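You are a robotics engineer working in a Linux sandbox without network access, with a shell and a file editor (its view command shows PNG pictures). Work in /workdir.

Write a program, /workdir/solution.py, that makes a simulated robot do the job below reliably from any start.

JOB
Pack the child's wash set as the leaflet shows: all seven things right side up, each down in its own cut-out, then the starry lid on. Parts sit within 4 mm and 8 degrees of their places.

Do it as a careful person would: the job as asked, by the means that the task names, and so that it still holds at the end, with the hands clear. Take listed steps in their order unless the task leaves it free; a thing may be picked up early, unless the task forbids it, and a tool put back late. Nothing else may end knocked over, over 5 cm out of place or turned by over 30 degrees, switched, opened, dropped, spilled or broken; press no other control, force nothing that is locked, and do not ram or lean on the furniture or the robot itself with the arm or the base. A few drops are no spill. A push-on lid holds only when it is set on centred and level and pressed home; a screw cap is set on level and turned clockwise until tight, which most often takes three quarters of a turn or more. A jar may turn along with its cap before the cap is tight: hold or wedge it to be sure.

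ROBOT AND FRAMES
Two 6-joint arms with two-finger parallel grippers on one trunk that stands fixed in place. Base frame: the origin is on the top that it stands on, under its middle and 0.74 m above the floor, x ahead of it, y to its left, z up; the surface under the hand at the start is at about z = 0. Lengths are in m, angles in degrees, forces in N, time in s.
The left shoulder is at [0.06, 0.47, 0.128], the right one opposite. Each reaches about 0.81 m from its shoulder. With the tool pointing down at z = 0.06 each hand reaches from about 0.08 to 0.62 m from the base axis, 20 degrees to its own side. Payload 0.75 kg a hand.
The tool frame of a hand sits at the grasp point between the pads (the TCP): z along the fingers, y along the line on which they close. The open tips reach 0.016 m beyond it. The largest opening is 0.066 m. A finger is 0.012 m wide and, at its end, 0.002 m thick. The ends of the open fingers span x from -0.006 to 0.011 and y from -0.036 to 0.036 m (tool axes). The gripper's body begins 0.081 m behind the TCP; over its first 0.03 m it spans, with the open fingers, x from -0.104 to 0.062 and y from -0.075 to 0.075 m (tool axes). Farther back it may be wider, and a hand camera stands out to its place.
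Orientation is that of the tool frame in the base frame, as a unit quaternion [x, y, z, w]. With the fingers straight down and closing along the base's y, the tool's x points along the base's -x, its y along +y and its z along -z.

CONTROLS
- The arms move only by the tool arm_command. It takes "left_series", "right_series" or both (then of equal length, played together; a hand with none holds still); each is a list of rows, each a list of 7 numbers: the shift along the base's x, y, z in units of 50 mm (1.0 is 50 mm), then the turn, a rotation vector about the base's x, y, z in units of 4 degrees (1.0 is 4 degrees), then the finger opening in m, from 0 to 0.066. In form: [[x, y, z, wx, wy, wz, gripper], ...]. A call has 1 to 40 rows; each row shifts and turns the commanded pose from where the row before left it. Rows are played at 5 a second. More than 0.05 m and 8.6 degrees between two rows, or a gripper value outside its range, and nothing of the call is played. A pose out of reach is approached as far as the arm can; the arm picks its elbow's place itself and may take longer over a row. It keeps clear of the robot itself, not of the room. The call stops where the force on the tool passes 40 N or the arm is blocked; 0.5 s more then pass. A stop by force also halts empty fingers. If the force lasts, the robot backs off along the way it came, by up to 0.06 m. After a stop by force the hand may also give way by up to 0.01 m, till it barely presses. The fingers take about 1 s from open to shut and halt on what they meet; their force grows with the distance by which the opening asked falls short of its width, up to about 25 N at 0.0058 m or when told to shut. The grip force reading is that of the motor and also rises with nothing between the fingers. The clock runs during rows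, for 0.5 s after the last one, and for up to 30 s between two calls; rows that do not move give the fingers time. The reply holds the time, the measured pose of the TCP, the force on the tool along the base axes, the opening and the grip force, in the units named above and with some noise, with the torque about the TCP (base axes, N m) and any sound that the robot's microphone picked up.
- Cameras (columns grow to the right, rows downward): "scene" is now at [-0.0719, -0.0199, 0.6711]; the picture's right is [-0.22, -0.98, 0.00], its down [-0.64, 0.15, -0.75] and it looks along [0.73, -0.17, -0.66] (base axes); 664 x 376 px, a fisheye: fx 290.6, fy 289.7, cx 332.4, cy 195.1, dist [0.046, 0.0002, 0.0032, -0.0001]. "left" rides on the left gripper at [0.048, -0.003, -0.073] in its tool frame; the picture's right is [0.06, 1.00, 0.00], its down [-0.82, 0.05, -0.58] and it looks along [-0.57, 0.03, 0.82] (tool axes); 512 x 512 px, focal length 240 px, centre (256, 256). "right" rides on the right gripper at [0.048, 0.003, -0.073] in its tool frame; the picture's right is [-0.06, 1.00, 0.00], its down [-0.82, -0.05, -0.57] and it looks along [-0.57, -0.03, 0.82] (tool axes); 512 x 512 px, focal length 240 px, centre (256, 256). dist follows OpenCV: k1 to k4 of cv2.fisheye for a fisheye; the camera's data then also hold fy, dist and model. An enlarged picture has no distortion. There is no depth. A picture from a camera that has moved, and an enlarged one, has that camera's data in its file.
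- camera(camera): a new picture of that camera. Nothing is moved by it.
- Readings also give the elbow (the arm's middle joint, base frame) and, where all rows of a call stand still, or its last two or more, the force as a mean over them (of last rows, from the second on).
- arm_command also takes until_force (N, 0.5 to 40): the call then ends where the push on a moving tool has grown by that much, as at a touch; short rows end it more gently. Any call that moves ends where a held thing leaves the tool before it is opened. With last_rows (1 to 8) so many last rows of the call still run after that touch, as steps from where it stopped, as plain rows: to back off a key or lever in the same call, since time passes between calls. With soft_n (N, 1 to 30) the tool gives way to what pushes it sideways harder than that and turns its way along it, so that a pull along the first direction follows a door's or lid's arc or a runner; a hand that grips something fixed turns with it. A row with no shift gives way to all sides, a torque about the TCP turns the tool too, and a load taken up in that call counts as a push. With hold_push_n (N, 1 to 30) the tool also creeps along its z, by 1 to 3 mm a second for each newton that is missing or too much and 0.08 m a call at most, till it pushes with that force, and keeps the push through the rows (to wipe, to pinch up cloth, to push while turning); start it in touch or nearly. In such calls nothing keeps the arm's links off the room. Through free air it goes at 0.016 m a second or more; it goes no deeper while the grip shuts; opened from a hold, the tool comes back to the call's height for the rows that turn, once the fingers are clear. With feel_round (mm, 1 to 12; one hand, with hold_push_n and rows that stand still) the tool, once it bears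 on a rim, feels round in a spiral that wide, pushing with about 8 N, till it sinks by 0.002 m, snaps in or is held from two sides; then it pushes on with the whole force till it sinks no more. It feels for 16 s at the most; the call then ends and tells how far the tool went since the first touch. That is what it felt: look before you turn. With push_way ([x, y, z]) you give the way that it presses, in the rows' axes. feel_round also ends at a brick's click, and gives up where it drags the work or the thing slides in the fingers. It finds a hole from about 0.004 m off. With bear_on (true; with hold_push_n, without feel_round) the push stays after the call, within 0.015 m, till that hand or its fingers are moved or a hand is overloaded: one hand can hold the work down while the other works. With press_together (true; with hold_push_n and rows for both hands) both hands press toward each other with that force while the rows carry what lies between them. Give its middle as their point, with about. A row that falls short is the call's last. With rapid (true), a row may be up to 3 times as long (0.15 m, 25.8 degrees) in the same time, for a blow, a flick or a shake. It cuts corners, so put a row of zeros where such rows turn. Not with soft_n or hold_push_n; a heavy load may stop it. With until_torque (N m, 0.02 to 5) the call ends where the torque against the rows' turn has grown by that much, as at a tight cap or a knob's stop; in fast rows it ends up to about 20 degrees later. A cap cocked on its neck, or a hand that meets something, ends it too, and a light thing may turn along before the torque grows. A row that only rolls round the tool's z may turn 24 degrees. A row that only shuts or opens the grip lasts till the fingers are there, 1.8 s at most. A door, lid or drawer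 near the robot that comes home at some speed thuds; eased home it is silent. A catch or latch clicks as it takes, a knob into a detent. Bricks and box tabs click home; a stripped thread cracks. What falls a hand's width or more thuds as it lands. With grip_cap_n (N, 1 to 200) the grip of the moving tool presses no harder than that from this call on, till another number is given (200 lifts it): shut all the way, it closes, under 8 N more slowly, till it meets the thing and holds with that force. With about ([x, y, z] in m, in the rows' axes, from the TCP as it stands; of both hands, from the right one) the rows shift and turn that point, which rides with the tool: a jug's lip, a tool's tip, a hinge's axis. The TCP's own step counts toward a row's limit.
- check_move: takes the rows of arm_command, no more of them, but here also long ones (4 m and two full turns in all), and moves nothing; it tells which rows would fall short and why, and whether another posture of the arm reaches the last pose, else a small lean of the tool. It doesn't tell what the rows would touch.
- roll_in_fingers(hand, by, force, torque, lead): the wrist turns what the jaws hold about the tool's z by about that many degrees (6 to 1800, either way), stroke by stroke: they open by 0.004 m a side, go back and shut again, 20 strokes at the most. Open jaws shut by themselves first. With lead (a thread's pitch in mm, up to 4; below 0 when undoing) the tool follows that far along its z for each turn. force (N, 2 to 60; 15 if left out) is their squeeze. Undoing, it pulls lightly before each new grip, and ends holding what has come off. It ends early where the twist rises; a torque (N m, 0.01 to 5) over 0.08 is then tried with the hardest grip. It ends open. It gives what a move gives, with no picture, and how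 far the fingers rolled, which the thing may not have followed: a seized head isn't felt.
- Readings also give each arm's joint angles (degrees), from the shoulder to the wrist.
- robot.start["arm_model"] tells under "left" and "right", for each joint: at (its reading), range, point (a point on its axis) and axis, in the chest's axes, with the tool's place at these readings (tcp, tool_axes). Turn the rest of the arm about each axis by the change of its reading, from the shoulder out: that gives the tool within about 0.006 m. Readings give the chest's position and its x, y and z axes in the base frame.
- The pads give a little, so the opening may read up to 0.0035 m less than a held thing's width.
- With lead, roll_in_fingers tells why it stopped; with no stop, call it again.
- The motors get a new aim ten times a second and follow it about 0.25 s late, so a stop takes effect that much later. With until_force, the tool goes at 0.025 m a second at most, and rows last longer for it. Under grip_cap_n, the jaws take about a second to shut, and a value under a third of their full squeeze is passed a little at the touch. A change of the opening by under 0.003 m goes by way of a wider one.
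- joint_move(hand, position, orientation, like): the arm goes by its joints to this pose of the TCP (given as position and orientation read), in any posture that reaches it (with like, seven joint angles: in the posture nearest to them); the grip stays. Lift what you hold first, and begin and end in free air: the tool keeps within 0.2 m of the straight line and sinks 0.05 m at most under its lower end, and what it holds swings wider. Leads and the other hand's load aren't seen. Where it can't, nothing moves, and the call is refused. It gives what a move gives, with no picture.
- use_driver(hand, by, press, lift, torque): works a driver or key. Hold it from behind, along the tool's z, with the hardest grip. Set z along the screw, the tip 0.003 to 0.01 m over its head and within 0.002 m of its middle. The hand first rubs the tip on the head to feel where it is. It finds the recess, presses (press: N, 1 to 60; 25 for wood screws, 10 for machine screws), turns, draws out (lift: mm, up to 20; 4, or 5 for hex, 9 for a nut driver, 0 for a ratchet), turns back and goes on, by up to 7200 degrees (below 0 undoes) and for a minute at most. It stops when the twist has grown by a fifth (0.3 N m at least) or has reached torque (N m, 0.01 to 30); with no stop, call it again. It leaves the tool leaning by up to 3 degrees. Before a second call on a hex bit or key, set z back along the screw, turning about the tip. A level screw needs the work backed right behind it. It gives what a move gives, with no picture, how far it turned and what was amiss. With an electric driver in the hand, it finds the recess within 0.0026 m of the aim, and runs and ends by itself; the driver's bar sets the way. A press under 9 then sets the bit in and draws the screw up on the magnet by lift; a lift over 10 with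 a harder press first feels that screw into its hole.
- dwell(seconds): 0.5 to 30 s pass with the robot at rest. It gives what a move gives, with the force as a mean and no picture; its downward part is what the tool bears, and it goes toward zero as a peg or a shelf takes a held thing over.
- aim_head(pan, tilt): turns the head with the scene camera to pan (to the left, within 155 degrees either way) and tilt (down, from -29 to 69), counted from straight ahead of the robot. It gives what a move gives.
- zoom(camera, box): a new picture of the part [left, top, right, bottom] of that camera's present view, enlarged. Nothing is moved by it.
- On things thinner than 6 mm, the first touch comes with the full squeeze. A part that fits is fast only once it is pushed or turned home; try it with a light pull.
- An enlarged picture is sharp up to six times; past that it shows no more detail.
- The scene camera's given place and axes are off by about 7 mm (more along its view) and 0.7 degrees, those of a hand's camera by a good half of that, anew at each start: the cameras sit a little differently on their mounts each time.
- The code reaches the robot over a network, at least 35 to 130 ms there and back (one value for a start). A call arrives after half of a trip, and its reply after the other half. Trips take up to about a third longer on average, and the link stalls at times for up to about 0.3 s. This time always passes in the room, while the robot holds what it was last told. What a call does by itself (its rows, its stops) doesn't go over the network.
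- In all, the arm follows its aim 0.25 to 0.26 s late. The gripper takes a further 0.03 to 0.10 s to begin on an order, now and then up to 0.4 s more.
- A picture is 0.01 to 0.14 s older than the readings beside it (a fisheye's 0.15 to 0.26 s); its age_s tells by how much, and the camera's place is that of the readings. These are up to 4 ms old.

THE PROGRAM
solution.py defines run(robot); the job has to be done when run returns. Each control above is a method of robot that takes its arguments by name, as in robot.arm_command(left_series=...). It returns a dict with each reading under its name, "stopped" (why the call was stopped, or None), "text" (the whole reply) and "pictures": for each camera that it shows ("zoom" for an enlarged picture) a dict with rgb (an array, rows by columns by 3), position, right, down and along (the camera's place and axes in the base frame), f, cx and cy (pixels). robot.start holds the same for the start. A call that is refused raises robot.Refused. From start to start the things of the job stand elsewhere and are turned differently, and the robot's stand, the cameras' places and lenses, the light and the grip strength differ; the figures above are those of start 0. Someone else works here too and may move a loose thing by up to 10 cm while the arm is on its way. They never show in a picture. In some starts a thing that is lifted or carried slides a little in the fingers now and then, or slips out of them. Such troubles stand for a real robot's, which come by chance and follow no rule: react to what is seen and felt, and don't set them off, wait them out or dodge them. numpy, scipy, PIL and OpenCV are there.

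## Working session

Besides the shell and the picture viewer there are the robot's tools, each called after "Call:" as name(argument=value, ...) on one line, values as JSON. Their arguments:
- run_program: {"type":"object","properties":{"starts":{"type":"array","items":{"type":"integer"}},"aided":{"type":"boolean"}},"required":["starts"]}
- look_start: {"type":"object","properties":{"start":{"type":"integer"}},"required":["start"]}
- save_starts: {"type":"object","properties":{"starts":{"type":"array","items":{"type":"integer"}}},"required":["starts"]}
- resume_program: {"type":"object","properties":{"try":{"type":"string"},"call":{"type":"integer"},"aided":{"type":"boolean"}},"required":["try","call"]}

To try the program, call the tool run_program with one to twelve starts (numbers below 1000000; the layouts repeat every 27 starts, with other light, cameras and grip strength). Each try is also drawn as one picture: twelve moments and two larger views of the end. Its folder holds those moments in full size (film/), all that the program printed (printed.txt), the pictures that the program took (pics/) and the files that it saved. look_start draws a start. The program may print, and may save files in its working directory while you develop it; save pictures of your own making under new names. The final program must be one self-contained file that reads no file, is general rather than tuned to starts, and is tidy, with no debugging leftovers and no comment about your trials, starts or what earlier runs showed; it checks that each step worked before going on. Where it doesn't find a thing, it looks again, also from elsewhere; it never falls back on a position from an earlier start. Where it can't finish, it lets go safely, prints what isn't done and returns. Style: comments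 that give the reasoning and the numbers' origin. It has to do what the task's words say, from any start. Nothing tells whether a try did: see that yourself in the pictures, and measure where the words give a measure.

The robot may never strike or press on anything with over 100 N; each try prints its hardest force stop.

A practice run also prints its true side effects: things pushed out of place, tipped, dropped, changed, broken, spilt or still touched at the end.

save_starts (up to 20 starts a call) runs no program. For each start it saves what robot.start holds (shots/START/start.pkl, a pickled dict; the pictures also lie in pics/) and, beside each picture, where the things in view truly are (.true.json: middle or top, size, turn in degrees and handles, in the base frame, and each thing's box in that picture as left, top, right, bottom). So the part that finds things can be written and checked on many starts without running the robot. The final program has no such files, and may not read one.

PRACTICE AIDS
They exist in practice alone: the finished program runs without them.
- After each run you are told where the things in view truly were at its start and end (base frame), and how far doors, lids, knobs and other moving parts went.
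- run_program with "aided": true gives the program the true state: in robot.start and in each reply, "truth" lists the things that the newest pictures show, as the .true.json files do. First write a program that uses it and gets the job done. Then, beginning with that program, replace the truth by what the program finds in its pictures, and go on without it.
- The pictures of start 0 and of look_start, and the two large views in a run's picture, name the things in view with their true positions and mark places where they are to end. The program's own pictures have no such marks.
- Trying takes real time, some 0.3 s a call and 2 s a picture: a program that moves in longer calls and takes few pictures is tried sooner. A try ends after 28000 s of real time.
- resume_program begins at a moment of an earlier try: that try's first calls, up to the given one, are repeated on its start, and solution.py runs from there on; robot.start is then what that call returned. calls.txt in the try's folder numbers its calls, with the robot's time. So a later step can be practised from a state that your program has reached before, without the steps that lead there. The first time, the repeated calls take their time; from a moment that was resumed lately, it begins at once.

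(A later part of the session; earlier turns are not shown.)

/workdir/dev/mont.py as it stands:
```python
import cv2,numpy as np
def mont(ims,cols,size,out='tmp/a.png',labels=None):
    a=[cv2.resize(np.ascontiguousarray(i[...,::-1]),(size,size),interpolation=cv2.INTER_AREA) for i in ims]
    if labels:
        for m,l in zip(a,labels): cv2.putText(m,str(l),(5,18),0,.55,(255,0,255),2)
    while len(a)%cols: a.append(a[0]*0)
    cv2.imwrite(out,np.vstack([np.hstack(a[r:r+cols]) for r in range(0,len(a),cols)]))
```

View /workdir/tmp/a.png

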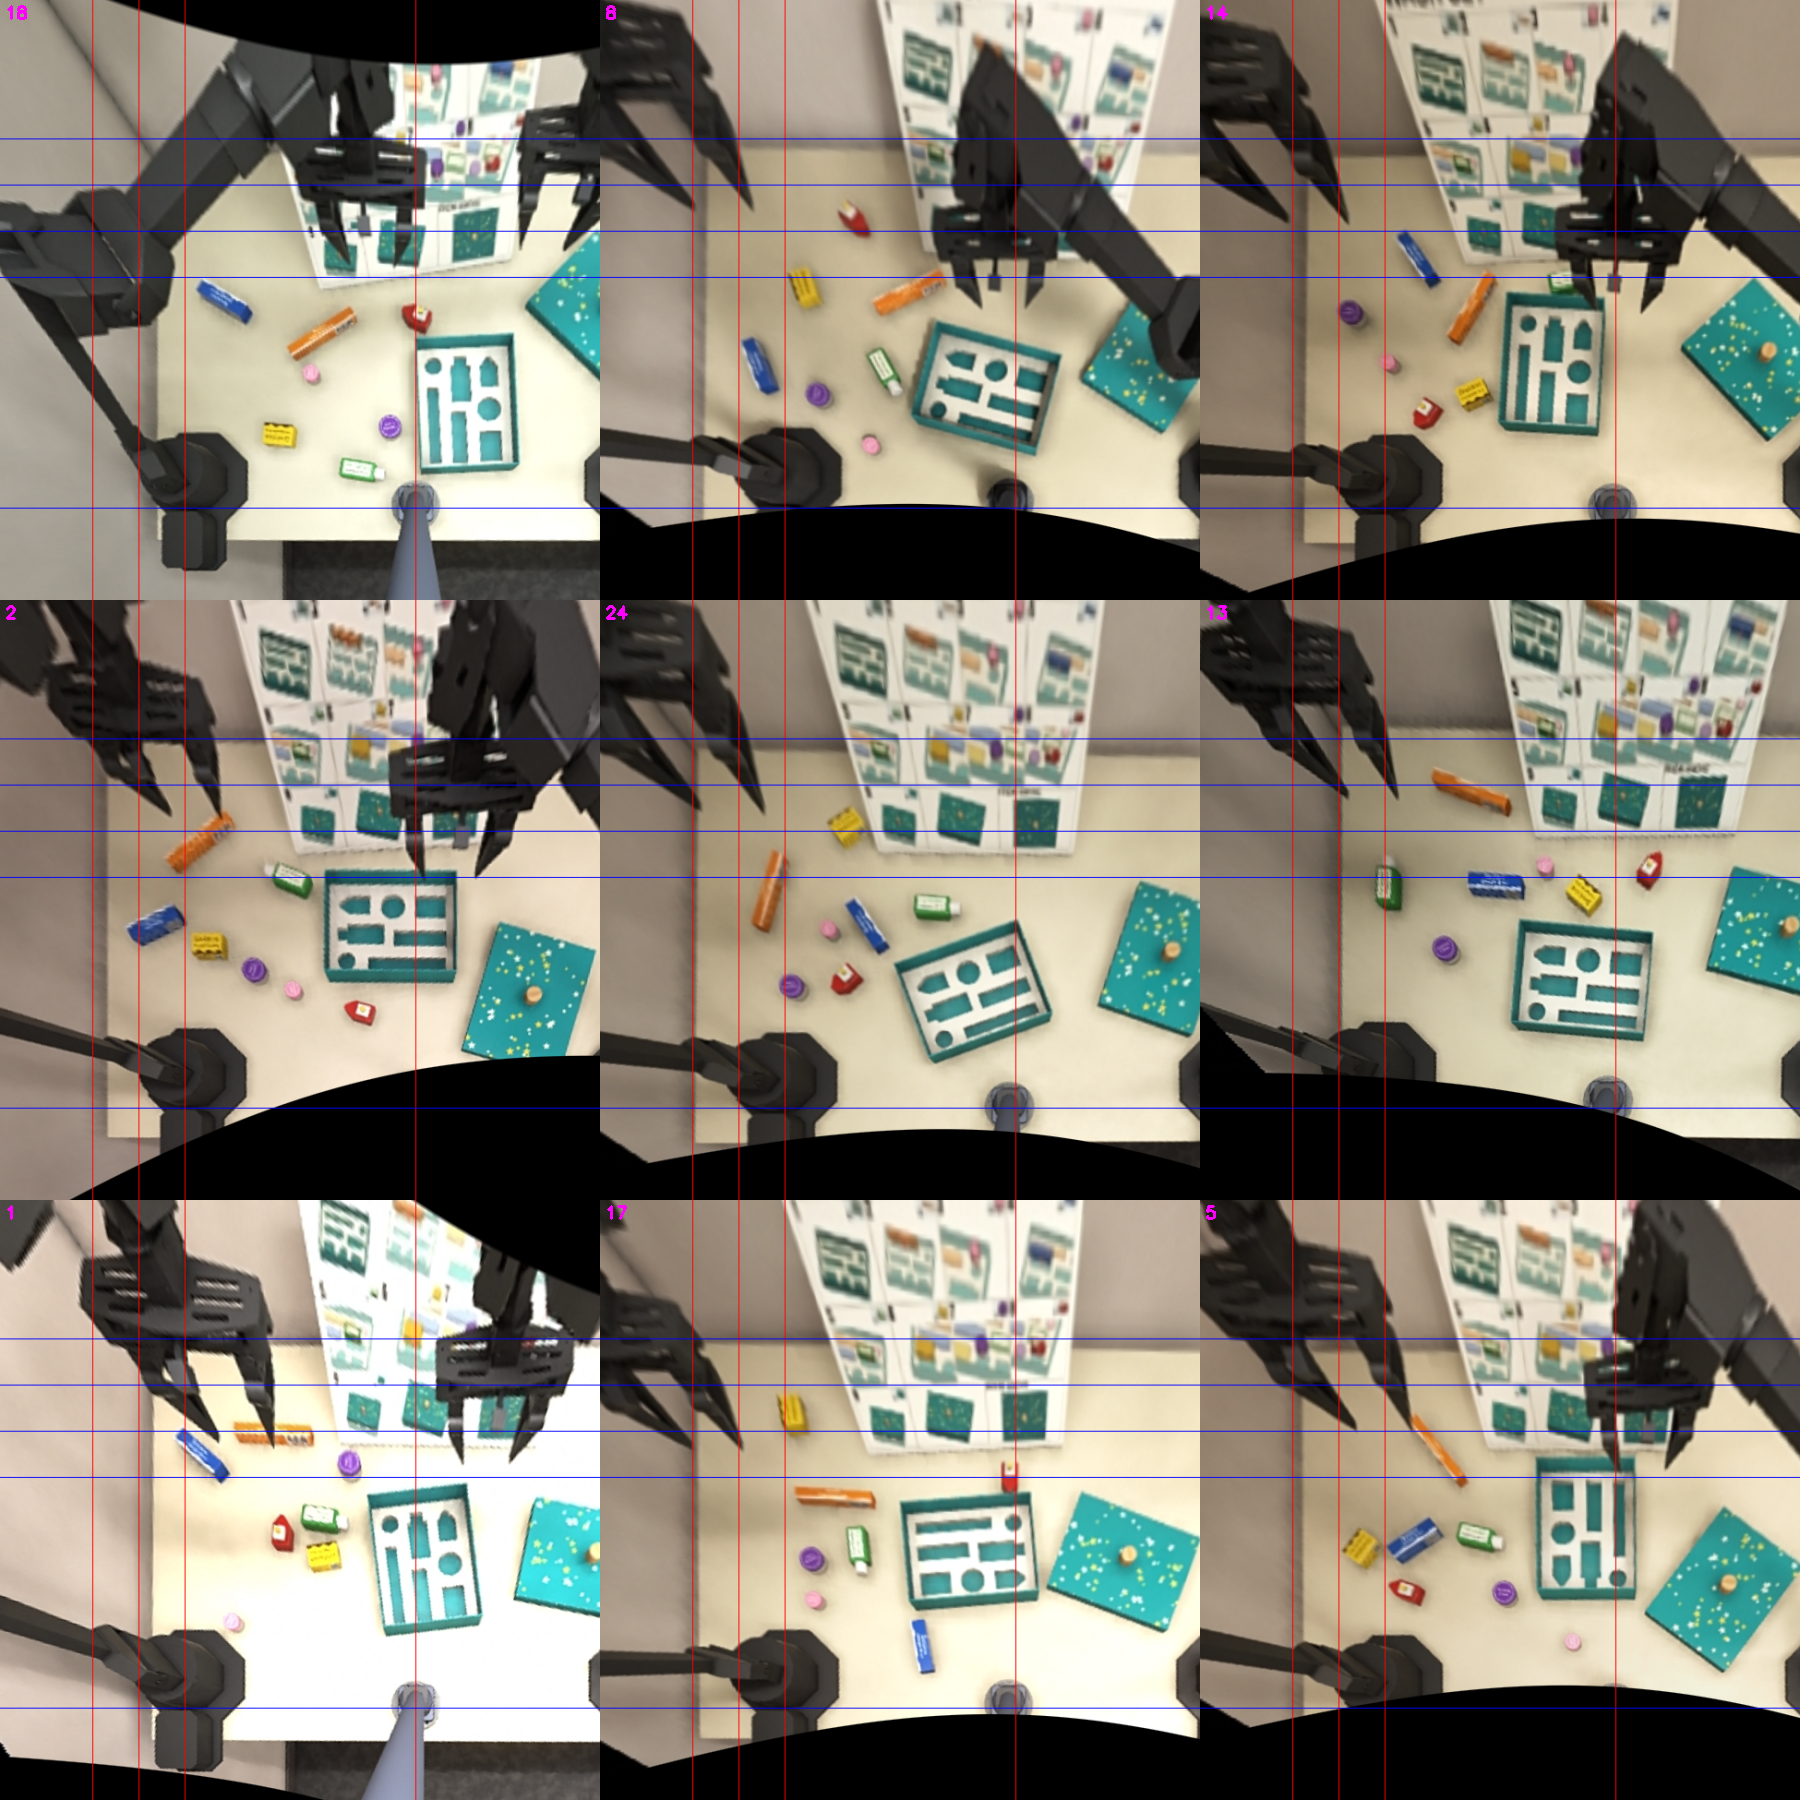

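View /workdir/runs/007_start18/film.png

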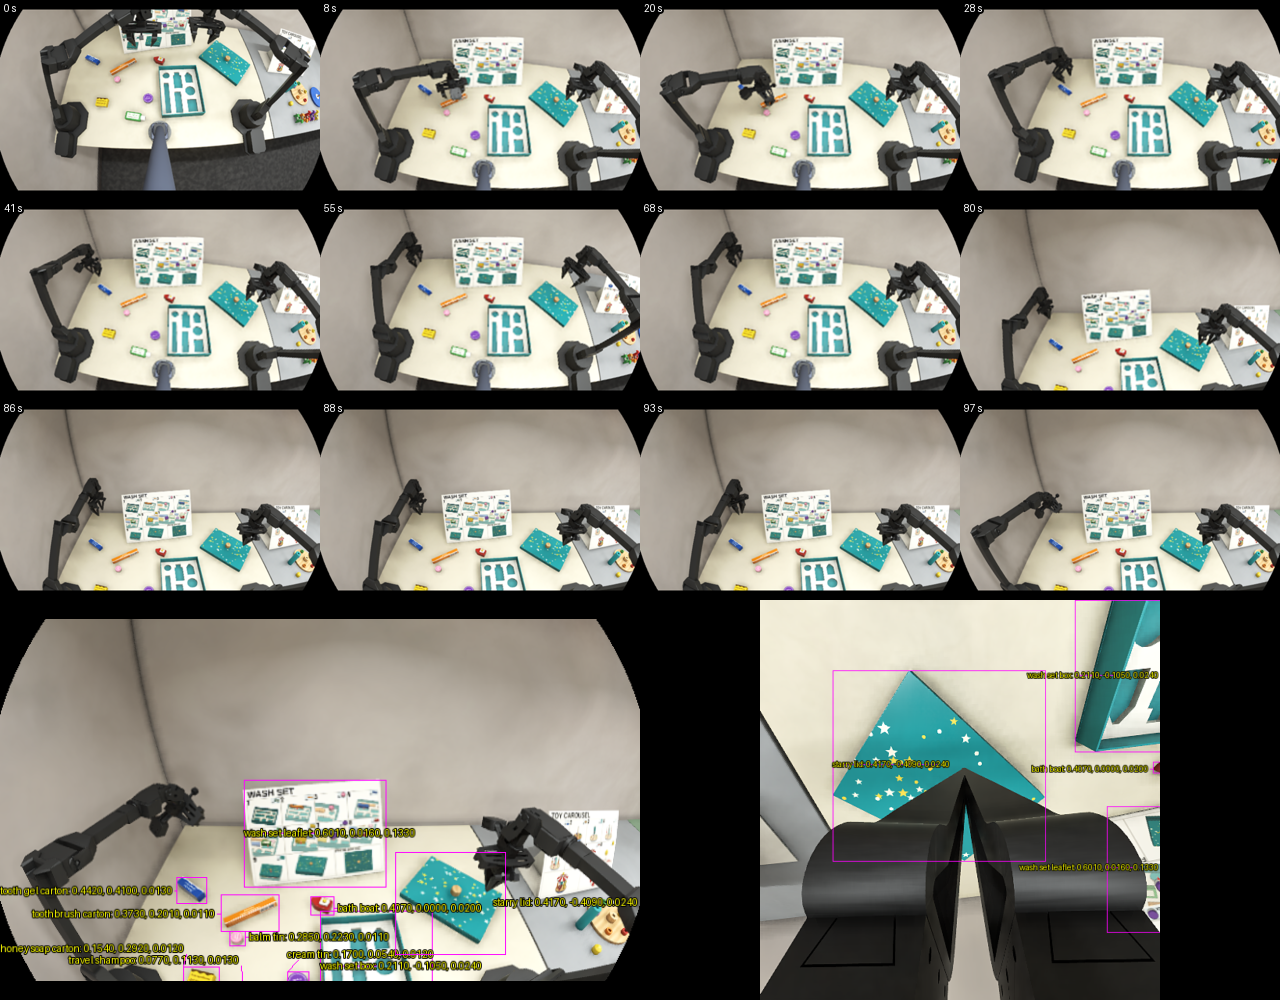

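```bash
cd /workdir; cat > dev/core0.py <<'EOF'
import numpy as np, cv2, pickle, time
from scipy.spatial.transform import Rotation
np.set_printoptions(precision=4,suppress=True,linewidth=200)
def pose(p=(0,0,0), rx=0., ry=0., rz=0.):
    T=np.eye(4); a,b,c=np.radians([rx,ry,rz]); ca,sa,cb,sb,cc,sc=np.cos(a),np.sin(a),np.cos(b),np.sin(b),np.cos(c),np.sin(c)
    T[:3,:3]=[[cc*cb,cc*sb*sa-sc*ca,cc*sb*ca+sc*sa],[sc*cb,sc*sb*sa+cc*ca,sc*sb*ca-cc*sa],[-sb,cb*sa,cb*ca]]; T[:3,3]=p; return T
def tool(p,yaw,lean=0): return pose(p,0,180-lean,yaw)
def wrap(a): return (a+180)%360-180
UP=np.hypot(.06,.3); KINK=np.degrees(np.arctan2(.06,.3))
def fk(side,q):
    T=pose((.06,side*.47,.128),0,q[1],-side*q[0])@pose((.06,0,.3),0,q[2])@pose((0,0,.3),0,q[4],-side*q[3])@pose((0,0,.1998),rz=-side*q[5]); return T
def ik(side,T):
    w=T[:3,3]-.1998*T[:3,2]-[.06,side*.47,.128]; az=np.degrees(np.arctan2(w[1],w[0])); r=np.hypot(w[0],w[1]); d=np.linalg.norm(w)
    c=(d*d-UP*UP-.09)/(2*UP*.3)
    if abs(c)>=1: return None
    b=np.arccos(c); q1=np.degrees(np.arctan2(r,w[2])-np.arctan2(.3*np.sin(b),UP+.3*c))-KINK; q2=np.degrees(b)+KINK
    M=pose(ry=q1+q2,rz=az)[:3,:3].T@T[:3,:3]
    return np.array([-side*az,q1,q2,-side*np.degrees(np.arctan2(M[1,2],M[0,2])),np.degrees(np.arccos(np.clip(M[2,2],-1,1))),-side*np.degrees(np.arctan2(M[2,1],-M[2,0]))])
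class Arm:
    def __init__(s,robot,h):
        s.robot=robot; s.h=h; s.side=1 if h=='left' else -1; s.read(robot.start); s.c=s.q.copy(); s.g=.066
    def read(s,r):
        s.r=r; s.q=np.delete(r[s.h+'_joint angles'],2)
    def play(s,qs,**kw):
        rows=[]; A=fk(s.side,s.c)
        for q in qs:
            B=fk(s.side,q); rows.append([*map(float,(B[:3,3]-A[:3,3])/.05),*map(float,Rotation.from_matrix(B[:3,:3]@A[:3,:3].T).as_rotvec(degrees=True)/4),s.g]); A=B
        for i in range(0,len(rows),40):
            r=s.robot.arm_command(**{s.h+'_series':rows[i:i+40]},**kw); s.read(r)
            if r['stopped']: print(r['stopped']); s.c=s.q.copy(); return r
        s.c=np.array(qs[-1]); return r
    def go(s,T,hold=0):
        q=ik(s.side,T)
        if q is None or q[2]<30 or abs(q[5])>172: return False
        z0=fk(s.side,s.c)[2,3]; P=[fk(s.side,s.c+(q-s.c)*t) for t in np.linspace(0,1,9)]
        n=int(8*max(max(np.linalg.norm(b[:3,3]-a[:3,3])/.04,np.degrees(Rotation.from_matrix(b[:3,:3]@a[:3,:3].T).magnitude())/8) for a,b in zip(P,P[1:])))+1
        qs=[]
        for t in np.arange(1,n+1)/n:
            qq=s.c+(q-s.c)*t; B=fk(s.side,qq); B[2,3]=z0+(T[2,3]-z0)*t; k=ik(s.side,B); qs.append(qq if k is None else k)
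        s.play(qs+[q]*hold); return True
    def sync(s,T):
        r=s.robot.joint_move(hand=s.h,position=list(map(float,T[:3,3])),orientation=list(map(float,Rotation.from_matrix(T[:3,:3]).as_quat()))); s.read(r); s.c=ik(s.side,T); return r
EOF
cat dev/core0.py - > solution.py <<'EOF'
def run(robot):
    log=[]
    L=Arm(robot,'left'); Rr=Arm(robot,'right')
    PARK={L:tool([.3,.38,.3],0),Rr:tool([.3,-.42,.3],0)}
    print(robot.check_move(left_series=[[0,0,1,0,0,0,.066]])['text'])
    print(robot.check_move(left_series=[[0,-6,-3,0,0,0,.066],[-5,0,0,0,0,0,.066],[0,0,0,0,0,50,.066]]))
    for A in (L,Rr):
        A.go(PARK[A]); print(A.q-A.c); r=A.sync(PARK[A]); print(A.q-A.c,r['time_s'],r['stopped'])
    robot.aim_head(pan=5,tilt=55)
    r=robot.camera(camera='scene'); T={t['name']:t for t in r['truth']}; log.append(('scene',None,None,None,r['pictures']['scene']))
    for b in ([130,80,400,350],[270,80,540,350]): log.append(('sceneZ',None,None,None,robot.zoom(camera='scene',box=b)['pictures']['zoom']))
    def shot(tag,A,zoom=None):
        r=robot.camera(camera=A.h) if zoom is None else robot.zoom(camera=A.h,box=zoom)
        log.append((tag,A.h,A.r,A.c.copy(),list(r['pictures'].values())[0]))
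    for A in (L,Rr):
        for g in (.02,.04,.066):
            A.g=g; A.play([A.c]*4); shot('finger',A,[136,120,376,360])
    def az(A,c): return np.degrees(np.arctan2(c[1]-A.side*.47,c[0]-.06))
    for n,t in T.items():
        if t['size'][0]>.2 or 'column' in n: continue
        c=np.array(t['centre']); a=az(L,c)
        for dy,z in ((-80,.085),(10,.075)):
            for lean in (0,20):
                if L.go(tool(np.r_[c[:2],z],a+dy,lean)): shot(n,L,[106,0,406,300]); break
    for A in (L,Rr):
        c=np.array(T['wash set box']['centre']); a=az(A,c); u=pose(rz=a)[:3,0]; v=pose(rz=a)[:3,1]
        for d,dy,z,lean in ((-.06*u,0,.15,0),(-.15*u,-20,.25,20),(-.07*u+.1*v*A.side,60,.12,0),(-.08*u-.1*v*A.side,-60,.12,0),(-.06*u,-150,.16,-15),(.0*u,0,.13,30),(-.25*u,0,.15,20),(-.08*u,100,.16,0)):
            if A.go(tool(np.r_[c[:2],z]+d,a+dy,lean)): shot('box',A)
        if A is Rr:
            c=np.array(T['starry lid']['centre']); a=az(A,c)
            for dy,z,lean in ((100,.1,0),(30,.25,-20),(-40,.14,0)):
                if A.go(tool(np.r_[c[:2],z],a+dy,lean)): shot('lid',A)
            if A.go(tool(np.r_[c[:2],.1]-.16*pose(rz=a+90)[:3,0],a+90,25)): shot('lid',A,[106,50,406,350])
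        A.go(PARK[A])
    pickle.dump((T,log),open('log.pkl','wb'))
EOF
```

```text
(no output)
```

Call:
run_program(starts=[1,16,25,20], aided=true)

```text
start 1: the program ran to its end; ended at 133 s after 92 calls; force stops 0; side effects: none; picture: runs/008_start1/film.png
truly, at the start (base frame, m): wash set box middle [0.297, -0.016, 0.024], turned 7.0 degrees; toothbrush carton middle [0.575, 0.303, 0.011], turned -92.0 degrees; balm tin middle [0.176, 0.385, 0.011], turned 147.0 degrees; tooth gel carton middle [0.526, 0.452, 0.013], turned -131.0 degrees; travel shampoo middle [0.392, 0.193, 0.013], turned -98.0 degrees; honey soap carton middle [0.315, 0.195, 0.012], turned 99.0 degrees; cream tin middle [0.505, 0.142, 0.012], turned 179.0 degrees; bath boat middle [0.365, 0.282, 0.02], turned -3.0 degrees; starry lid middle [0.309, -0.361, 0.024], turned -101.0 degrees; wash set leaflet middle [0.656, -0.045, 0.133], turned -91.0 degrees
truly, at the end (base frame, m): wash set box middle [0.297, -0.016, 0.024], turned 7.0 degrees; toothbrush carton middle [0.575, 0.303, 0.011], turned -92.0 degrees; balm tin middle [0.176, 0.385, 0.011], turned 147.0 degrees; tooth gel carton middle [0.557, 0.407, 0.013], turned -129.0 degrees; travel shampoo middle [0.392, 0.193, 0.013], turned -98.0 degrees; honey soap carton middle [0.315, 0.195, 0.012], turned 99.0 degrees; cream tin middle [0.505, 0.142, 0.012], turned 179.0 degrees; bath boat middle [0.365, 0.282, 0.02], turned -3.0 degrees; starry lid middle [0.309, -0.361, 0.024], turned -101.0 degrees
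every row is in reach
{'stopped': None, 'text': 'left hand would fall short: row 1, 2, 3 (row 1: the arm would meet the other arm; short by 0.097 m and 0.0 degrees; another posture of the arm reaches the last pose)', 'left hand would fall short': 'row 1, 2, 3 (row 1: the arm would meet the other arm; short by 0.097 m and 0.0 degrees; another posture of the arm reaches the last pose)', 'truth': [{'name': 'wash set box', 'centre': [0.297, -0.016, 0.024], 'size': [0.266, 0.201, 0.048], 'yaw': 7.0, 'tilt': 0, 'foot_top_z': [0.0, 0.048]}, {'name': 'toothbrush carton', 'centre': [0.575, 0.303, 0.011], 'size': [0.16, 0.022, 0.022], 'yaw': -92.0, 'tilt': 0, 'foot_top_z': [0.0, 0.022]}, {'name': 'balm tin', 'centre': [0.176, 0.385, 0.011], 'size': [0.034, 0.034, 0.022], 'yaw': 147.0, 'tilt': 0, 'foot_top_z': [0.0, 0.022]}, {'name': 'tooth gel carton', 'centre': [0.526, 0.452, 0.013], 'size': [0.108, 0.03, 0.026], 'yaw': -131.0, 'tilt': 0, 'foot_top_z': [0.0, 0.026]}, {'name': 'travel shampoo', 'centre': [0.392, 0.193, 0.013], 'size': [0.096, 0.04, 0.026], 'yaw': -98.0, 'tilt': 0, 'foot_top_z': [0.0, 0.026]}, {'name': 'honey soap carton', 'centre': [0.315, 0.195, 0.012], 'size': [0.062, 0.044, 0.024], 'yaw': 99.0, 'tilt': 0, 'foot_top_z': [0.0, 0.024]}, {'name': 'cream tin', 'centre': [0.505, 0.142, 0.012], 'size': [0.048, 0.048, 0.024], 'yaw': 179.0, 'tilt': 0, 'foot_top_z': [0.0, 0.024]}, {'name': 'bath boat', 'centre': [0.365, 0.282, 0.02], 'size': [0.062, 0.036, 0.039], 'yaw': -3.0, 'tilt': 0, 'foot_top_z': [0.0, 0.039]}, {'name': 'starry lid', 'centre': [0.309, -0.361, 0.024], 'size': [0.275, 0.21, 0.047], 'yaw': -101.0, 'tilt': 0, 'foot_top_z': [0.0, 0.047]}, {'name': 'wash set leaflet', 'centre': [0.656, -0.045, 0.133], 'size': [0.42, 0.193, 0.265], 'yaw': -91.0, 'tilt': 0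, 'foot_top_z': [0.0, 0.265]}], 'pictures': {}}
[ 0.044   0.3447 -0.8497  0.4     0.505   0.344 ]
[0.044  0.3447 0.0503 0.1    0.105  0.144 ] 2.7 None
[-0.1683  0.6899 -1.6057  0.8     0.8158 -0.0683]
[-0.1683  0.5899 -0.1057  0.1     0.1158 -0.0683] 6.2 None
stopped in row 14 (left hand): the arm was blocked (upper arm on something outside); the commanded pose is now the measured one
stopped in row 6 (left hand): the arm was blocked (upper arm on something outside); the commanded pose is now the measured one

start 16: the program ran to its end; ended at 132 s after 90 calls; force stops 0; side effects: none; picture: runs/008_start16/film.png
truly, at the start (base frame, m): wash set box middle [0.325, -0.041, 0.024], turned -1.0 degrees; toothbrush carton middle [0.457, 0.206, 0.011], turned 80.0 degrees; balm tin middle [0.296, 0.231, 0.011], turned 29.0 degrees; tooth gel carton middle [0.554, 0.414, 0.013], turned -42.0 degrees; travel shampoo middle [0.204, 0.403, 0.013], turned 51.0 degrees; honey soap carton middle [0.597, 0.229, 0.012], turned -108.0 degrees; cream tin middle [0.333, 0.354, 0.012], turned 99.0 degrees; bath boat middle [0.369, 0.155, 0.02], turned 47.0 degrees; starry lid middle [0.31, -0.345, 0.024], turned 106.0 degrees; wash set leaflet middle [0.604, -0.06, 0.133], turned -90.0 degrees
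truly, at the end (base frame, m): wash set box middle [0.325, -0.041, 0.024], turned -1.0 degrees; toothbrush carton middle [0.457, 0.206, 0.011], turned 80.0 degrees; balm tin middle [0.296, 0.231, 0.011], turned 29.0 degrees; tooth gel carton middle [0.554, 0.414, 0.013], turned -42.0 degrees; travel shampoo middle [0.204, 0.403, 0.013], turned 51.0 degrees; honey soap carton middle [0.624, 0.272, 0.012], turned -102.0 degrees; cream tin middle [0.333, 0.354, 0.012], turned 99.0 degrees; bath boat middle [0.369, 0.155, 0.02], turned 47.0 degrees; starry lid middle [0.31, -0.345, 0.024], turned 106.0 degrees
every row is in reach
{'stopped': None, 'text': 'left hand would fall short: row 1, 2, 3 (row 1: the arm would meet the other arm; short by 0.055 m and 0.0 degrees; another posture of the arm reaches the last pose)', 'left hand would fall short': 'row 1, 2, 3 (row 1: the arm would meet the other arm; short by 0.055 m and 0.0 degrees; another posture of the arm reaches the last pose)', 'truth': [{'name': 'wash set box', 'centre': [0.325, -0.041, 0.024], 'size': [0.266, 0.201, 0.048], 'yaw': -1.0, 'tilt': 0, 'foot_top_z': [0.0, 0.048]}, {'name': 'toothbrush carton', 'centre': [0.457, 0.206, 0.011], 'size': [0.16, 0.022, 0.022], 'yaw': 80.0, 'tilt': 0, 'foot_top_z': [0.0, 0.022]}, {'name': 'balm tin', 'centre': [0.296, 0.231, 0.011], 'size': [0.034, 0.034, 0.022], 'yaw': 29.0, 'tilt': 0, 'foot_top_z': [0.0, 0.022]}, {'name': 'tooth gel carton', 'centre': [0.554, 0.414, 0.013], 'size': [0.108, 0.03, 0.026], 'yaw': -42.0, 'tilt': 0, 'foot_top_z': [0.0, 0.026]}, {'name': 'travel shampoo', 'centre': [0.204, 0.403, 0.013], 'size': [0.096, 0.04, 0.026], 'yaw': 51.0, 'tilt': 0, 'foot_top_z': [0.0, 0.026]}, {'name': 'honey soap carton', 'centre': [0.597, 0.229, 0.012], 'size':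 [0.062, 0.044, 0.024], 'yaw': -108.0, 'tilt': 0, 'foot_top_z': [0.0, 0.024]}, {'name': 'cream tin', 'centre': [0.333, 0.354, 0.012], 'size': [0.048, 0.048, 0.024], 'yaw': 99.0, 'tilt': 0, 'foot_top_z': [0.0, 0.024]}, {'name': 'bath boat', 'centre': [0.369, 0.155, 0.02], 'size': [0.062, 0.036, 0.039], 'yaw': 47.0, 'tilt': 0, 'foot_top_z': [0.0, 0.039]}, {'name': 'starry lid', 'centre': [0.31, -0.345, 0.024], 'size': [0.275, 0.21, 0.047], 'yaw': 106.0, 'tilt': 0, 'foot_top_z': [0.0, 0.047]}, {'name': 'wash set leaflet', 'centre': [0.604, -0.06, 0.133], 'size': [0.42, 0.193, 0.265], 'yaw': -90.0, 'tilt': 0, 'foot_top_z': [0.0, 0.265]}], 'pictures': {}}
[ 0.344   0.5447 -0.5497  0.      0.305   0.444 ]
[ 0.344   0.3447  0.1503 -0.1    -0.095   0.344 ] 2.2 None
[-0.7683  1.1899 -2.4057  1.1     1.3158 -0.3683]
[-0.3683  0.9899 -0.2057  0.1     0.3158 -0.2683] 6.5 None

start 25: the program ran to its end; ended at 136 s after 92 calls; force stops 0; side effects: none; picture: runs/008_start25/film.png
truly, at the start (base frame, m): wash set box middle [0.357, -0.005, 0.024], turned -92.0 degrees; toothbrush carton middle [0.562, 0.419, 0.011], turned 64.0 degrees; balm tin middle [0.189, 0.052, 0.011], turned -146.0 degrees; tooth gel carton middle [0.409, 0.444, 0.013], turned -65.0 degrees; travel shampoo middle [0.32, 0.216, 0.013], turned -64.0 degrees; honey soap carton middle [0.111, 0.059, 0.012], turned 126.0 degrees; cream tin middle [0.444, 0.254, 0.012], turned -73.0 degrees; bath boat middle [0.234, 0.321, 0.02], turned 99.0 degrees; starry lid middle [0.351, -0.321, 0.024], turned 107.0 degrees; wash set leaflet middle [0.649, 0.02, 0.133], turned -90.0 degrees
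truly, at the end (base frame, m): wash set box middle [0.363, -0.003, 0.024], turned -94.0 degrees; toothbrush carton middle [0.604, 0.331, 0.011], turned 64.0 degrees; balm tin middle [0.189, 0.052, 0.011], turned -146.0 degrees; tooth gel carton middle [0.409, 0.444, 0.013], turned -65.0 degrees; travel shampoo middle [0.32, 0.216, 0.013], turned -64.0 degrees; honey soap carton middle [0.111, 0.059, 0.012], turned 126.0 degrees; cream tin middle [0.444, 0.254, 0.012], turned -73.0 degrees; bath boat middle [0.234, 0.321, 0.02], turned 99.0 degrees; starry lid middle [0.351, -0.321, 0.024], turned 107.0 degrees
every row is in reach
{'stopped': None, 'text': 'left hand would fall short: row 1, 2, 3 (row 1: the arm would meet the other arm; short by 0.139 m and 0.0 degrees; no clear posture reaches the last pose from here; it does with the tool turned by [-14.0, -5.0, 0.0] degrees about the base axes)', 'left hand would fall short': 'row 1, 2, 3 (row 1: the arm would meet the other arm; short by 0.139 m and 0.0 degrees; no clear posture reaches the last pose from here; it does with the tool turned by [-14.0, -5.0, 0.0] degrees about the base axes)', 'truth': [{'name': 'wash set box', 'centre': [0.357, -0.005, 0.024], 'size': [0.266, 0.201, 0.048], 'yaw': -92.0, 'tilt': 0, 'foot_top_z': [0.0, 0.048]}, {'name': 'toothbrush carton', 'centre': [0.562, 0.419, 0.011], 'size': [0.16, 0.022, 0.022], 'yaw': 64.0, 'tilt': 0, 'foot_top_z': [0.0, 0.022]}, {'name': 'balm tin', 'centre': [0.189, 0.052, 0.011], 'size': [0.034, 0.034, 0.022], 'yaw': -146.0, 'tilt': 0, 'foot_top_z': [0.0, 0.022]}, {'name': 'tooth gel carton', 'centre': [0.409, 0.444, 0.013], 'size': [0.108, 0.03, 0.026], 'yaw': -65.0, 'tilt': 0, 'foot_top_z': [0.0, 0.026]}, {'name': 'travel shampoo', 'centre': [0.32, 0.216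, 0.013], 'size': [0.096, 0.04, 0.026], 'yaw': -64.0, 'tilt': 0, 'foot_top_z': [0.0, 0.026]}, {'name': 'honey soap carton', 'centre': [0.111, 0.059, 0.012], 'size': [0.062, 0.044, 0.024], 'yaw': 126.0, 'tilt': 0, 'foot_top_z': [0.0, 0.024]}, {'name': 'cream tin', 'centre': [0.444, 0.254, 0.012], 'size': [0.048, 0.048, 0.024], 'yaw': -73.0, 'tilt': 0, 'foot_top_z': [0.0, 0.024]}, {'name': 'bath boat', 'centre': [0.234, 0.321, 0.02], 'size': [0.062, 0.036, 0.039], 'yaw': 99.0, 'tilt': 0, 'foot_top_z': [0.0, 0.039]}, {'name': 'starry lid', 'centre': [0.351, -0.321, 0.024], 'size': [0.275, 0.21, 0.047], 'yaw': 107.0, 'tilt': 0, 'foot_top_z': [0.0, 0.047]}, {'name': 'wash set leaflet', 'centre': [0.649, 0.02, 0.133], 'size': [0.42, 0.193, 0.265], 'yaw': -90.0, 'tilt': 0, 'foot_top_z': [0.0, 0.265]}], 'pictures': {}}
[-0.056   0.9447 -1.9497  0.3     0.805   0.044 ]
[-0.056   0.7447  0.0503  0.3     0.105  -0.056 ] 3.1 None
[-0.2683  0.7899 -1.5057  0.8     0.9158 -0.1683]
[-0.2683  0.5899 -0.0057  0.2     0.1158 -0.1683] 6.8 None

start 20: the program ran to its end; ended at 130 s after 90 calls; force stops 0; side effects: none; picture: runs/008_start20/film.png
truly, at the start (base frame, m): wash set box middle [0.262, -0.032, 0.024], turned -6.0 degrees; toothbrush carton middle [0.221, 0.148, 0.011], turned 12.0 degrees; balm tin middle [0.185, 0.22, 0.011], turned -132.0 degrees; tooth gel carton middle [0.327, 0.334, 0.013], turned 87.0 degrees; travel shampoo middle [0.381, 0.184, 0.013], turned -100.0 degrees; honey soap carton middle [0.498, 0.257, 0.012], turned 180.0 degrees; cream tin middle [0.076, 0.231, 0.012], turned -95.0 degrees; bath boat middle [0.47, 0.026, 0.02], turned 23.0 degrees; starry lid middle [0.286, -0.343, 0.024], turned 124.0 degrees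; wash set leaflet middle [0.643, -0.116, 0.133], turned -84.0 degrees
truly, at the end (base frame, m): wash set box middle [0.262, -0.032, 0.024], turned -6.0 degrees; toothbrush carton middle [0.221, 0.148, 0.011], turned 12.0 degrees; balm tin middle [0.185, 0.22, 0.011], turned -132.0 degrees; tooth gel carton middle [0.327, 0.334, 0.013], turned 87.0 degrees; travel shampoo middle [0.381, 0.184, 0.013], turned -100.0 degrees; honey soap carton middle [0.497, 0.193, 0.012], turned -171.0 degrees; cream tin middle [0.076, 0.231, 0.012], turned -95.0 degrees; bath boat middle [0.47, 0.026, 0.02], turned 23.0 degrees; starry lid middle [0.286, -0.343, 0.024], turned 124.0 degrees
every row is in reach
{'stopped': None, 'text': 'left hand would fall short: row 1, 2, 3 (row 1: the arm would meet the other arm; short by 0.145 m and 0.0 degrees; no clear posture reaches the last pose from here; it does with the tool turned by [-28.0, -10.0, 0.0] degrees about the base axes)', 'left hand would fall short': 'row 1, 2, 3 (row 1: the arm would meet the other arm; short by 0.145 m and 0.0 degrees; no clear posture reaches the last pose from here; it does with the tool turned by [-28.0, -10.0, 0.0] degrees about the base axes)', 'truth': [{'name': 'wash set box', 'centre': [0.262, -0.032, 0.024], 'size': [0.266, 0.201, 0.048], 'yaw': -6.0, 'tilt': 0, 'foot_top_z': [0.0, 0.048]}, {'name': 'toothbrush carton', 'centre': [0.221, 0.148, 0.011], 'size': [0.16, 0.022, 0.022], 'yaw': 12.0, 'tilt': 0, 'foot_top_z': [0.0, 0.022]}, {'name': 'balm tin', 'centre': [0.185, 0.22, 0.011], 'size': [0.034, 0.034, 0.022], 'yaw': -132.0, 'tilt': 0, 'foot_top_z': [0.0, 0.022]}, {'name': 'tooth gel carton', 'centre': [0.327, 0.334, 0.013], 'size': [0.108, 0.03, 0.026], 'yaw': 87.0, 'tilt': 0, 'foot_top_z':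 [0.0, 0.026]}, {'name': 'travel shampoo', 'centre': [0.381, 0.184, 0.013], 'size': [0.096, 0.04, 0.026], 'yaw': -100.0, 'tilt': 0, 'foot_top_z': [0.0, 0.026]}, {'name': 'honey soap carton', 'centre': [0.498, 0.257, 0.012], 'size': [0.062, 0.044, 0.024], 'yaw': 180.0, 'tilt': 0, 'foot_top_z': [0.0, 0.024]}, {'name': 'cream tin', 'centre': [0.076, 0.231, 0.012], 'size': [0.048, 0.048, 0.024], 'yaw': -95.0, 'tilt': 0, 'foot_top_z': [0.0, 0.024]}, {'name': 'bath boat', 'centre': [0.47, 0.026, 0.02], 'size': [0.062, 0.036, 0.039], 'yaw': 23.0, 'tilt': 0, 'foot_top_z': [0.0, 0.039]}, {'name': 'starry lid', 'centre': [0.286, -0.343, 0.024], 'size': [0.275, 0.21, 0.047], 'yaw': 124.0, 'tilt': 0, 'foot_top_z': [0.0, 0.047]}, {'name': 'wash set leaflet', 'centre': [0.643, -0.116, 0.133], 'size': [0.42, 0.193, 0.265], 'yaw': -84.0, 'tilt': 0, 'foot_top_z': [0.0, 0.265]}], 'pictures': {}}
[-0.256   0.3447 -0.9497  0.2     0.305   0.044 ]
[-0.256   0.2447  0.0503  0.2     0.005  -0.056 ] 2.7 None
[-0.7683  0.6899 -2.0057  1.      1.0158 -0.4683]
[-0.3683  0.4899 -0.2057  0.1     0.4158 -0.3683] 6.5 None
stopped in row 7 (left hand): the arm was blocked (upper arm on something outside); the commanded pose is now the measured one
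```

```bash
cd /workdir; ls runs
```

```text
003_start24
004_start24
005_start24
006_start24
007_start18
008_start1
008_start16
008_start20
008_start25
```

```bash
cd /workdir; python3 - <<'EOF'
import sys,pickle; sys.path.insert(0,'dev')
from mont import *
ims=[];lab=[]
for s in (1,16,25,20):
    T,log=pickle.load(open(f'runs/008_start{s}/log.pkl','rb'))
    for i,l in enumerate(log):
        if l[0] in T or l[0]=='lid': ims.append(l[4]['rgb']); lab.append(f'{s}:{i}')
print(len(ims))
mont(ims,12,165,labels=lab)
EOF
```

```text
70
```

View /workdir/tmp/a.png

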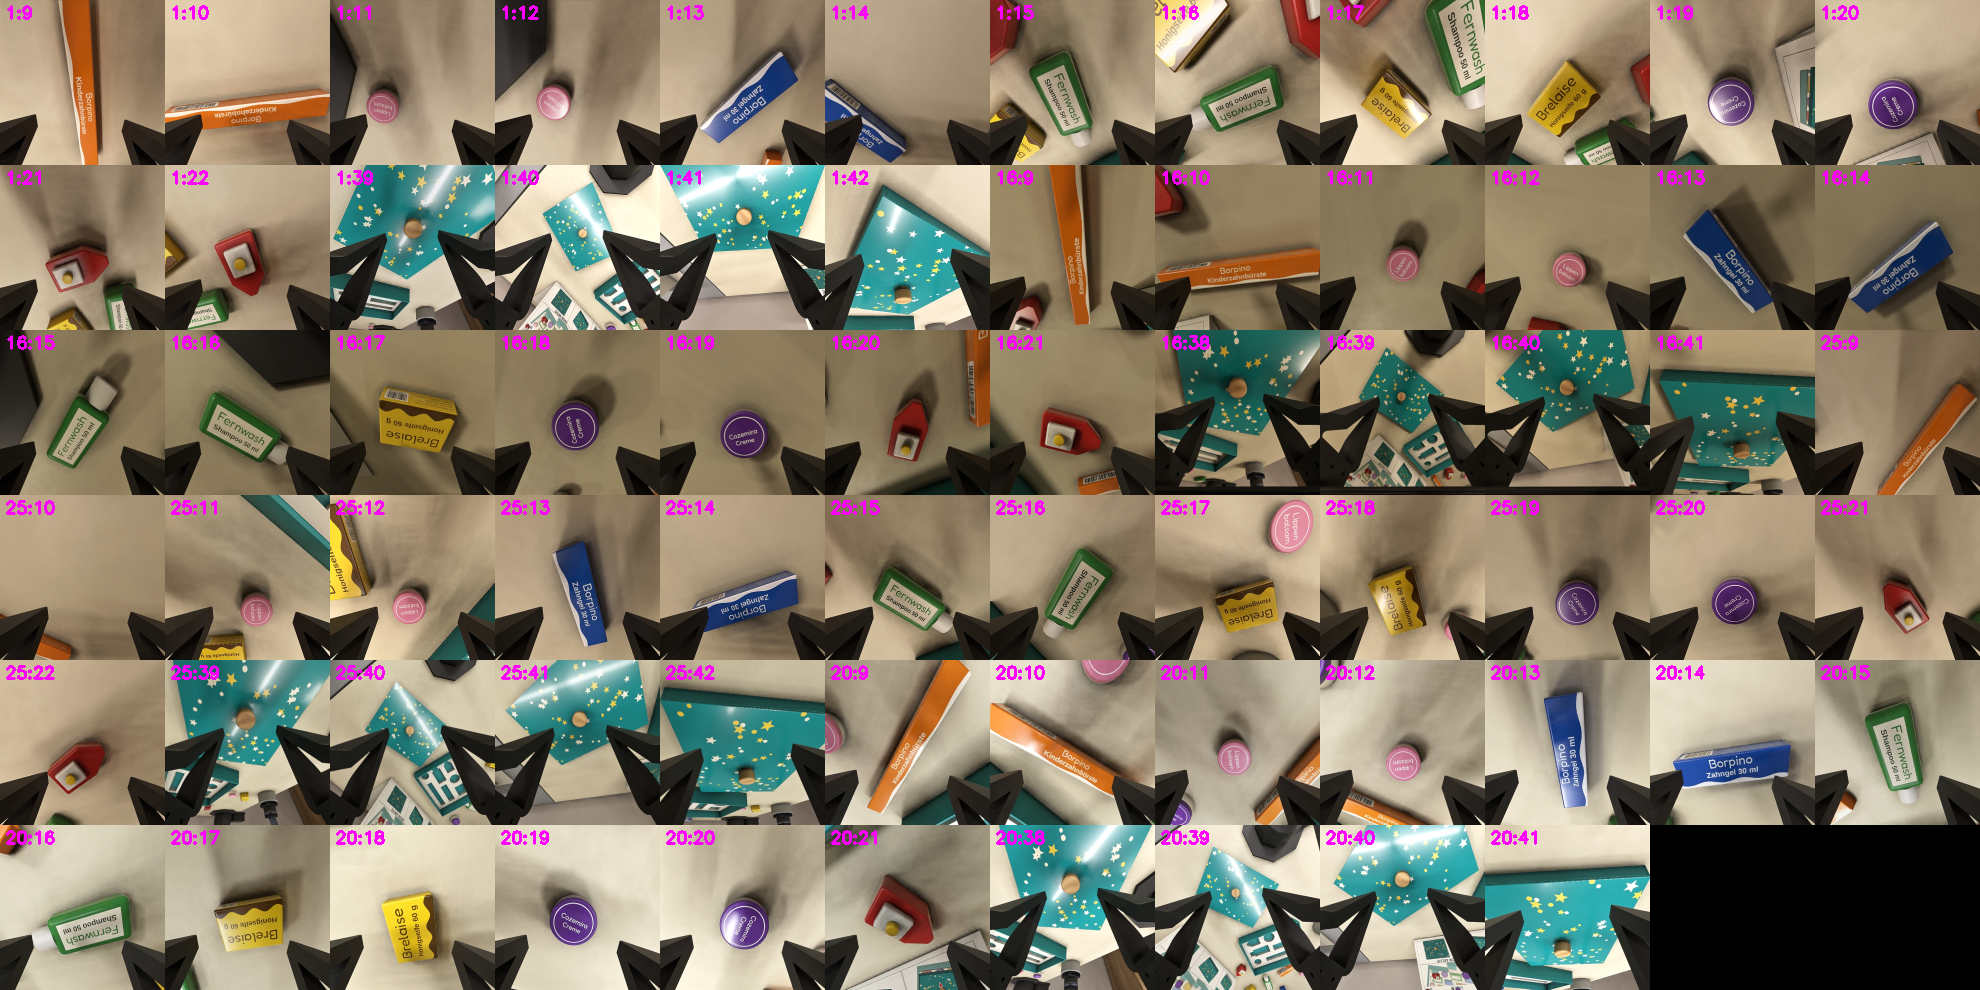

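```bash
cd /workdir; python3 - <<'EOF'
import sys,pickle,json; sys.path.insert(0,'dev')
import numpy as np,cv2
np.set_printoptions(precision=2,suppress=True,linewidth=200)
def proj(p,P):
    d=P-p['position']; x,y,z=d@p['right'],d@p['down'],d@p['along']; r=np.hypot(x,y); th=np.arctan2(r,z); k=p['dist']
    s=th*(1+k[0]*th**2+k[1]*th**4+k[2]*th**6+k[3]*th**8)/r
    return np.stack([p['cx']+p['f']*s*x,p['cy']+p['fy']*s*y],-1)
H={'toothbrush carton':25,'balm tin':338,'tooth gel carton':222,'travel shampoo':115,'honey soap carton':50,'cream tin':268,'bath boat':0,'wash set box':180}
res={n:[] for n in H}; tabs=[]
for i in range(27):
    p=pickle.load(open(f'shots/{i}/start.pkl','rb'))['pictures']['scene']; im=p['rgb'].astype('f4')
    X,Y=np.meshgrid(np.linspace(.15,.55,30),np.linspace(-.3,.45,50)); uv=proj(p,np.stack([X,Y,0*X],-1)).astype('f4')
    s=cv2.remap(im,uv[...,0],uv[...,1],cv2.INTER_LINEAR).reshape(-1,3); s=s[(s[:,0]>90)&(s[:,0]>s[:,2])]; tab=np.median(s,0); tabs.append(tab)
    wb=im*(tab.mean()/tab)/255; hsv=cv2.cvtColor(wb.astype('f4'),cv2.COLOR_RGB2HSV)
    for t in json.load(open(f'shots/{i}/pics/000_scene.true.json'))['things']:
        if t['name'] in H:
            b=t['box']; q=hsv[max(b[1],0):b[3],max(b[0],0):b[2]].reshape(-1,3); q=q[(abs((q[:,0]-H[t['name']]+180)%360-180)<30)&(q[:,1]>.12)&(q[:,2]>.25)]
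            if len(q)>30: q=q[q[:,1]>np.median(q[:,1])]; res[t['name']].append([np.median((q[:,0]-H[t['name']]+180)%360-180)+H[t['name']],*np.median(q[:,1:],0)])
print(np.array(tabs).astype(int).tolist())
for n,v in res.items(): v=np.array(v); print(n,len(v),'min',v.min(0),'med',np.median(v,0),'max',v.max(0))
for s in (1,16,25,20):
    T,log=pickle.load(open(f'runs/008_start{s}/log.pkl','rb'))
    print(s,[(l[0][:3],np.median(l[4]['rgb'][20:250].reshape(-1,3),0).astype(int).tolist()) for l in log[3:22:3]])
EOF
```

```text
Traceback (most recent call last):
  File "<stdin>", line 17, in <module>
KeyError: 'box'
```

```bash
cd /workdir; cat > tmp/col.py <<'EOF'
import sys,pickle,json; sys.path.insert(0,'dev')
import numpy as np,cv2
np.set_printoptions(precision=2,suppress=True,linewidth=200)
def proj(p,P):
    d=P-p['position']; x,y,z=d@p['right'],d@p['down'],d@p['along']; r=np.hypot(x,y); th=np.arctan2(r,z); k=p['dist']
    s=th*(1+k[0]*th**2+k[1]*th**4+k[2]*th**6+k[3]*th**8)/r
    return np.stack([p['cx']+p['f']*s*x,p['cy']+p['fy']*s*y],-1)
H={'toothbrush carton':25,'balm tin':338,'tooth gel carton':222,'travel shampoo':115,'honey soap carton':50,'cream tin':268,'bath boat':0,'wash set box':180}
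res={n:[] for n in H}; tabs=[]
for i in range(27):
    p=pickle.load(open(f'shots/{i}/start.pkl','rb'))['pictures']['scene']; im=p['rgb'].astype('f4')
    X,Y=np.meshgrid(np.linspace(.15,.55,30),np.linspace(-.3,.45,50)); uv=proj(p,np.stack([X,Y,0*X],-1)).astype('f4')
    s=cv2.remap(im,uv[...,0],uv[...,1],cv2.INTER_LINEAR).reshape(-1,3); s=s[(s[:,0]>90)&(s[:,0]>s[:,2])]; tab=np.median(s,0); tabs.append(tab)
    wb=im*(tab.mean()/tab)/255; hsv=cv2.cvtColor(wb.astype('f4'),cv2.COLOR_RGB2HSV)
    for t in json.load(open(f'shots/{i}/pics/000_scene.true.json'))['things']:
        if t['name'] in H and 'box' in t:
            b=t['box']; q=hsv[max(b[1],0):b[3],max(b[0],0):b[2]].reshape(-1,3); q=q[(abs((q[:,0]-H[t['name']]+180)%360-180)<30)&(q[:,1]>.12)&(q[:,2]>.25)]
            if len(q)>30: q=q[q[:,1]>np.median(q[:,1])]; res[t['name']].append([np.median((q[:,0]-H[t['name']]+180)%360-180)+H[t['name']],*np.median(q[:,1:],0)])
print(np.array(tabs).astype(int).tolist())
for n,v in res.items(): v=np.array(v); print(n,len(v),'min',v.min(0),'med',np.median(v,0),'max',v.max(0))
for s in (1,16,25,20):
    T,log=pickle.load(open(f'runs/008_start{s}/log.pkl','rb'))
    print(s,[(l[0][:3],np.median(l[4]['rgb'][20:250].reshape(-1,3),0).astype(int).tolist()) for l in log[3:22:3]])
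EOF
python3 tmp/col.py
```

```text
[[229, 215, 180], [254, 254, 235], [215, 199, 175], [194, 181, 154], [196, 175, 143], [217, 202, 170], [162, 144, 112], [204, 194, 162], [195, 182, 151], [226, 211, 177], [174, 163, 137], [204, 186, 154], [189, 174, 147], [207, 199, 168], [198, 182, 148], [215, 208, 193], [165, 143, 107], [245, 235, 205], [223, 217, 188], [157, 140, 114], [225, 213, 187], [207, 190, 163], [220, 200, 166], [223, 203, 164], [212, 202, 170], [202, 180, 144], [192, 182, 152]]
toothbrush carton 27 min [24.98  0.61  0.56] med [27.13  0.71  0.64] max [34.09  0.8   0.9 ]
balm tin 23 min [311.59   0.22   0.49] med [318.54   0.28   0.71] max [336.48   0.32   0.9 ]
tooth gel carton 27 min [223.35   0.59   0.41] med [224.26   0.68   0.54] max [225.79   0.76   0.91]
travel shampoo 27 min [108.88   0.35   0.29] med [121.23   0.5    0.38] max [128.21   0.54   0.62]
honey soap carton 27 min [46.93  0.65  0.36] med [50.57  0.78  0.69] max [58.81  0.84  0.97]
cream tin 27 min [260.02   0.53   0.41] med [263.45   0.59   0.62] max [269.63   0.64   0.88]
bath boat 26 min [0.   0.61 0.31] med [2.92 0.72 0.52] max [4.28 0.81 0.73]
wash set box 27 min [188.29   0.55   0.35] med [191.92   0.64   0.45] max [194.35   0.72   0.72]
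1 [('fin', [168, 149, 122]), ('fin', [59, 162, 159]), ('too', [160, 122, 94]), ('bal', [130, 110, 87]), ('tra', [138, 120, 94]), ('hon', [204, 181, 151]), ('bat', [137, 119, 94])]
16 [('fin', [142, 124, 91]), ('fin', [37, 89, 76]), ('too', [147, 124, 91]), ('bal', [150, 133, 99]), ('tra', [129, 113, 83]), ('cre', [134, 117, 86]), ('bat', [149, 132, 98])]
25 [('fin', [170, 149, 120]), ('fin', [45, 124, 120]), ('too', [145, 120, 95]), ('bal', [165, 145, 111]), ('tra', [139, 120, 93]), ('hon', [160, 139, 109]), ('bat', [148, 128, 100])]
20 [('fin', [177, 166, 146]), ('fin', [62, 162, 161]), ('too', [172, 152, 129]), ('bal', [177, 166, 143]), ('tra', [150, 141, 117]), ('hon', [231, 220, 190]), ('bat', [141, 133, 112])]
```

```bash
cd /workdir; python3 - <<'EOF'
import sys,pickle; sys.path.insert(0,'dev')
from mont import *
ims=[];lab=[]
for s in (1,16):
    T,log=pickle.load(open(f'runs/008_start{s}/log.pkl','rb'))
    for i in (1,2,4): ims.append(log[i][4]['rgb']); print({k:v for k,v in log[i][4].items() if k in('f','cx','cy')})
mont(ims,3,600)
EOF
```

```text
{'f': 562.1, 'cx': 512.4, 'cy': 275.1}
{'f': 556.9, 'cx': 138.3, 'cy': 275.0}
{'f': 511.7, 'cx': 256.0, 'cy': 290.1}
{'f': 562.1, 'cx': 512.4, 'cy': 275.1}
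{'f': 556.9, 'cx': 138.3, 'cy': 275.0}
{'f': 511.7, 'cx': 256.0, 'cy': 290.1}
```

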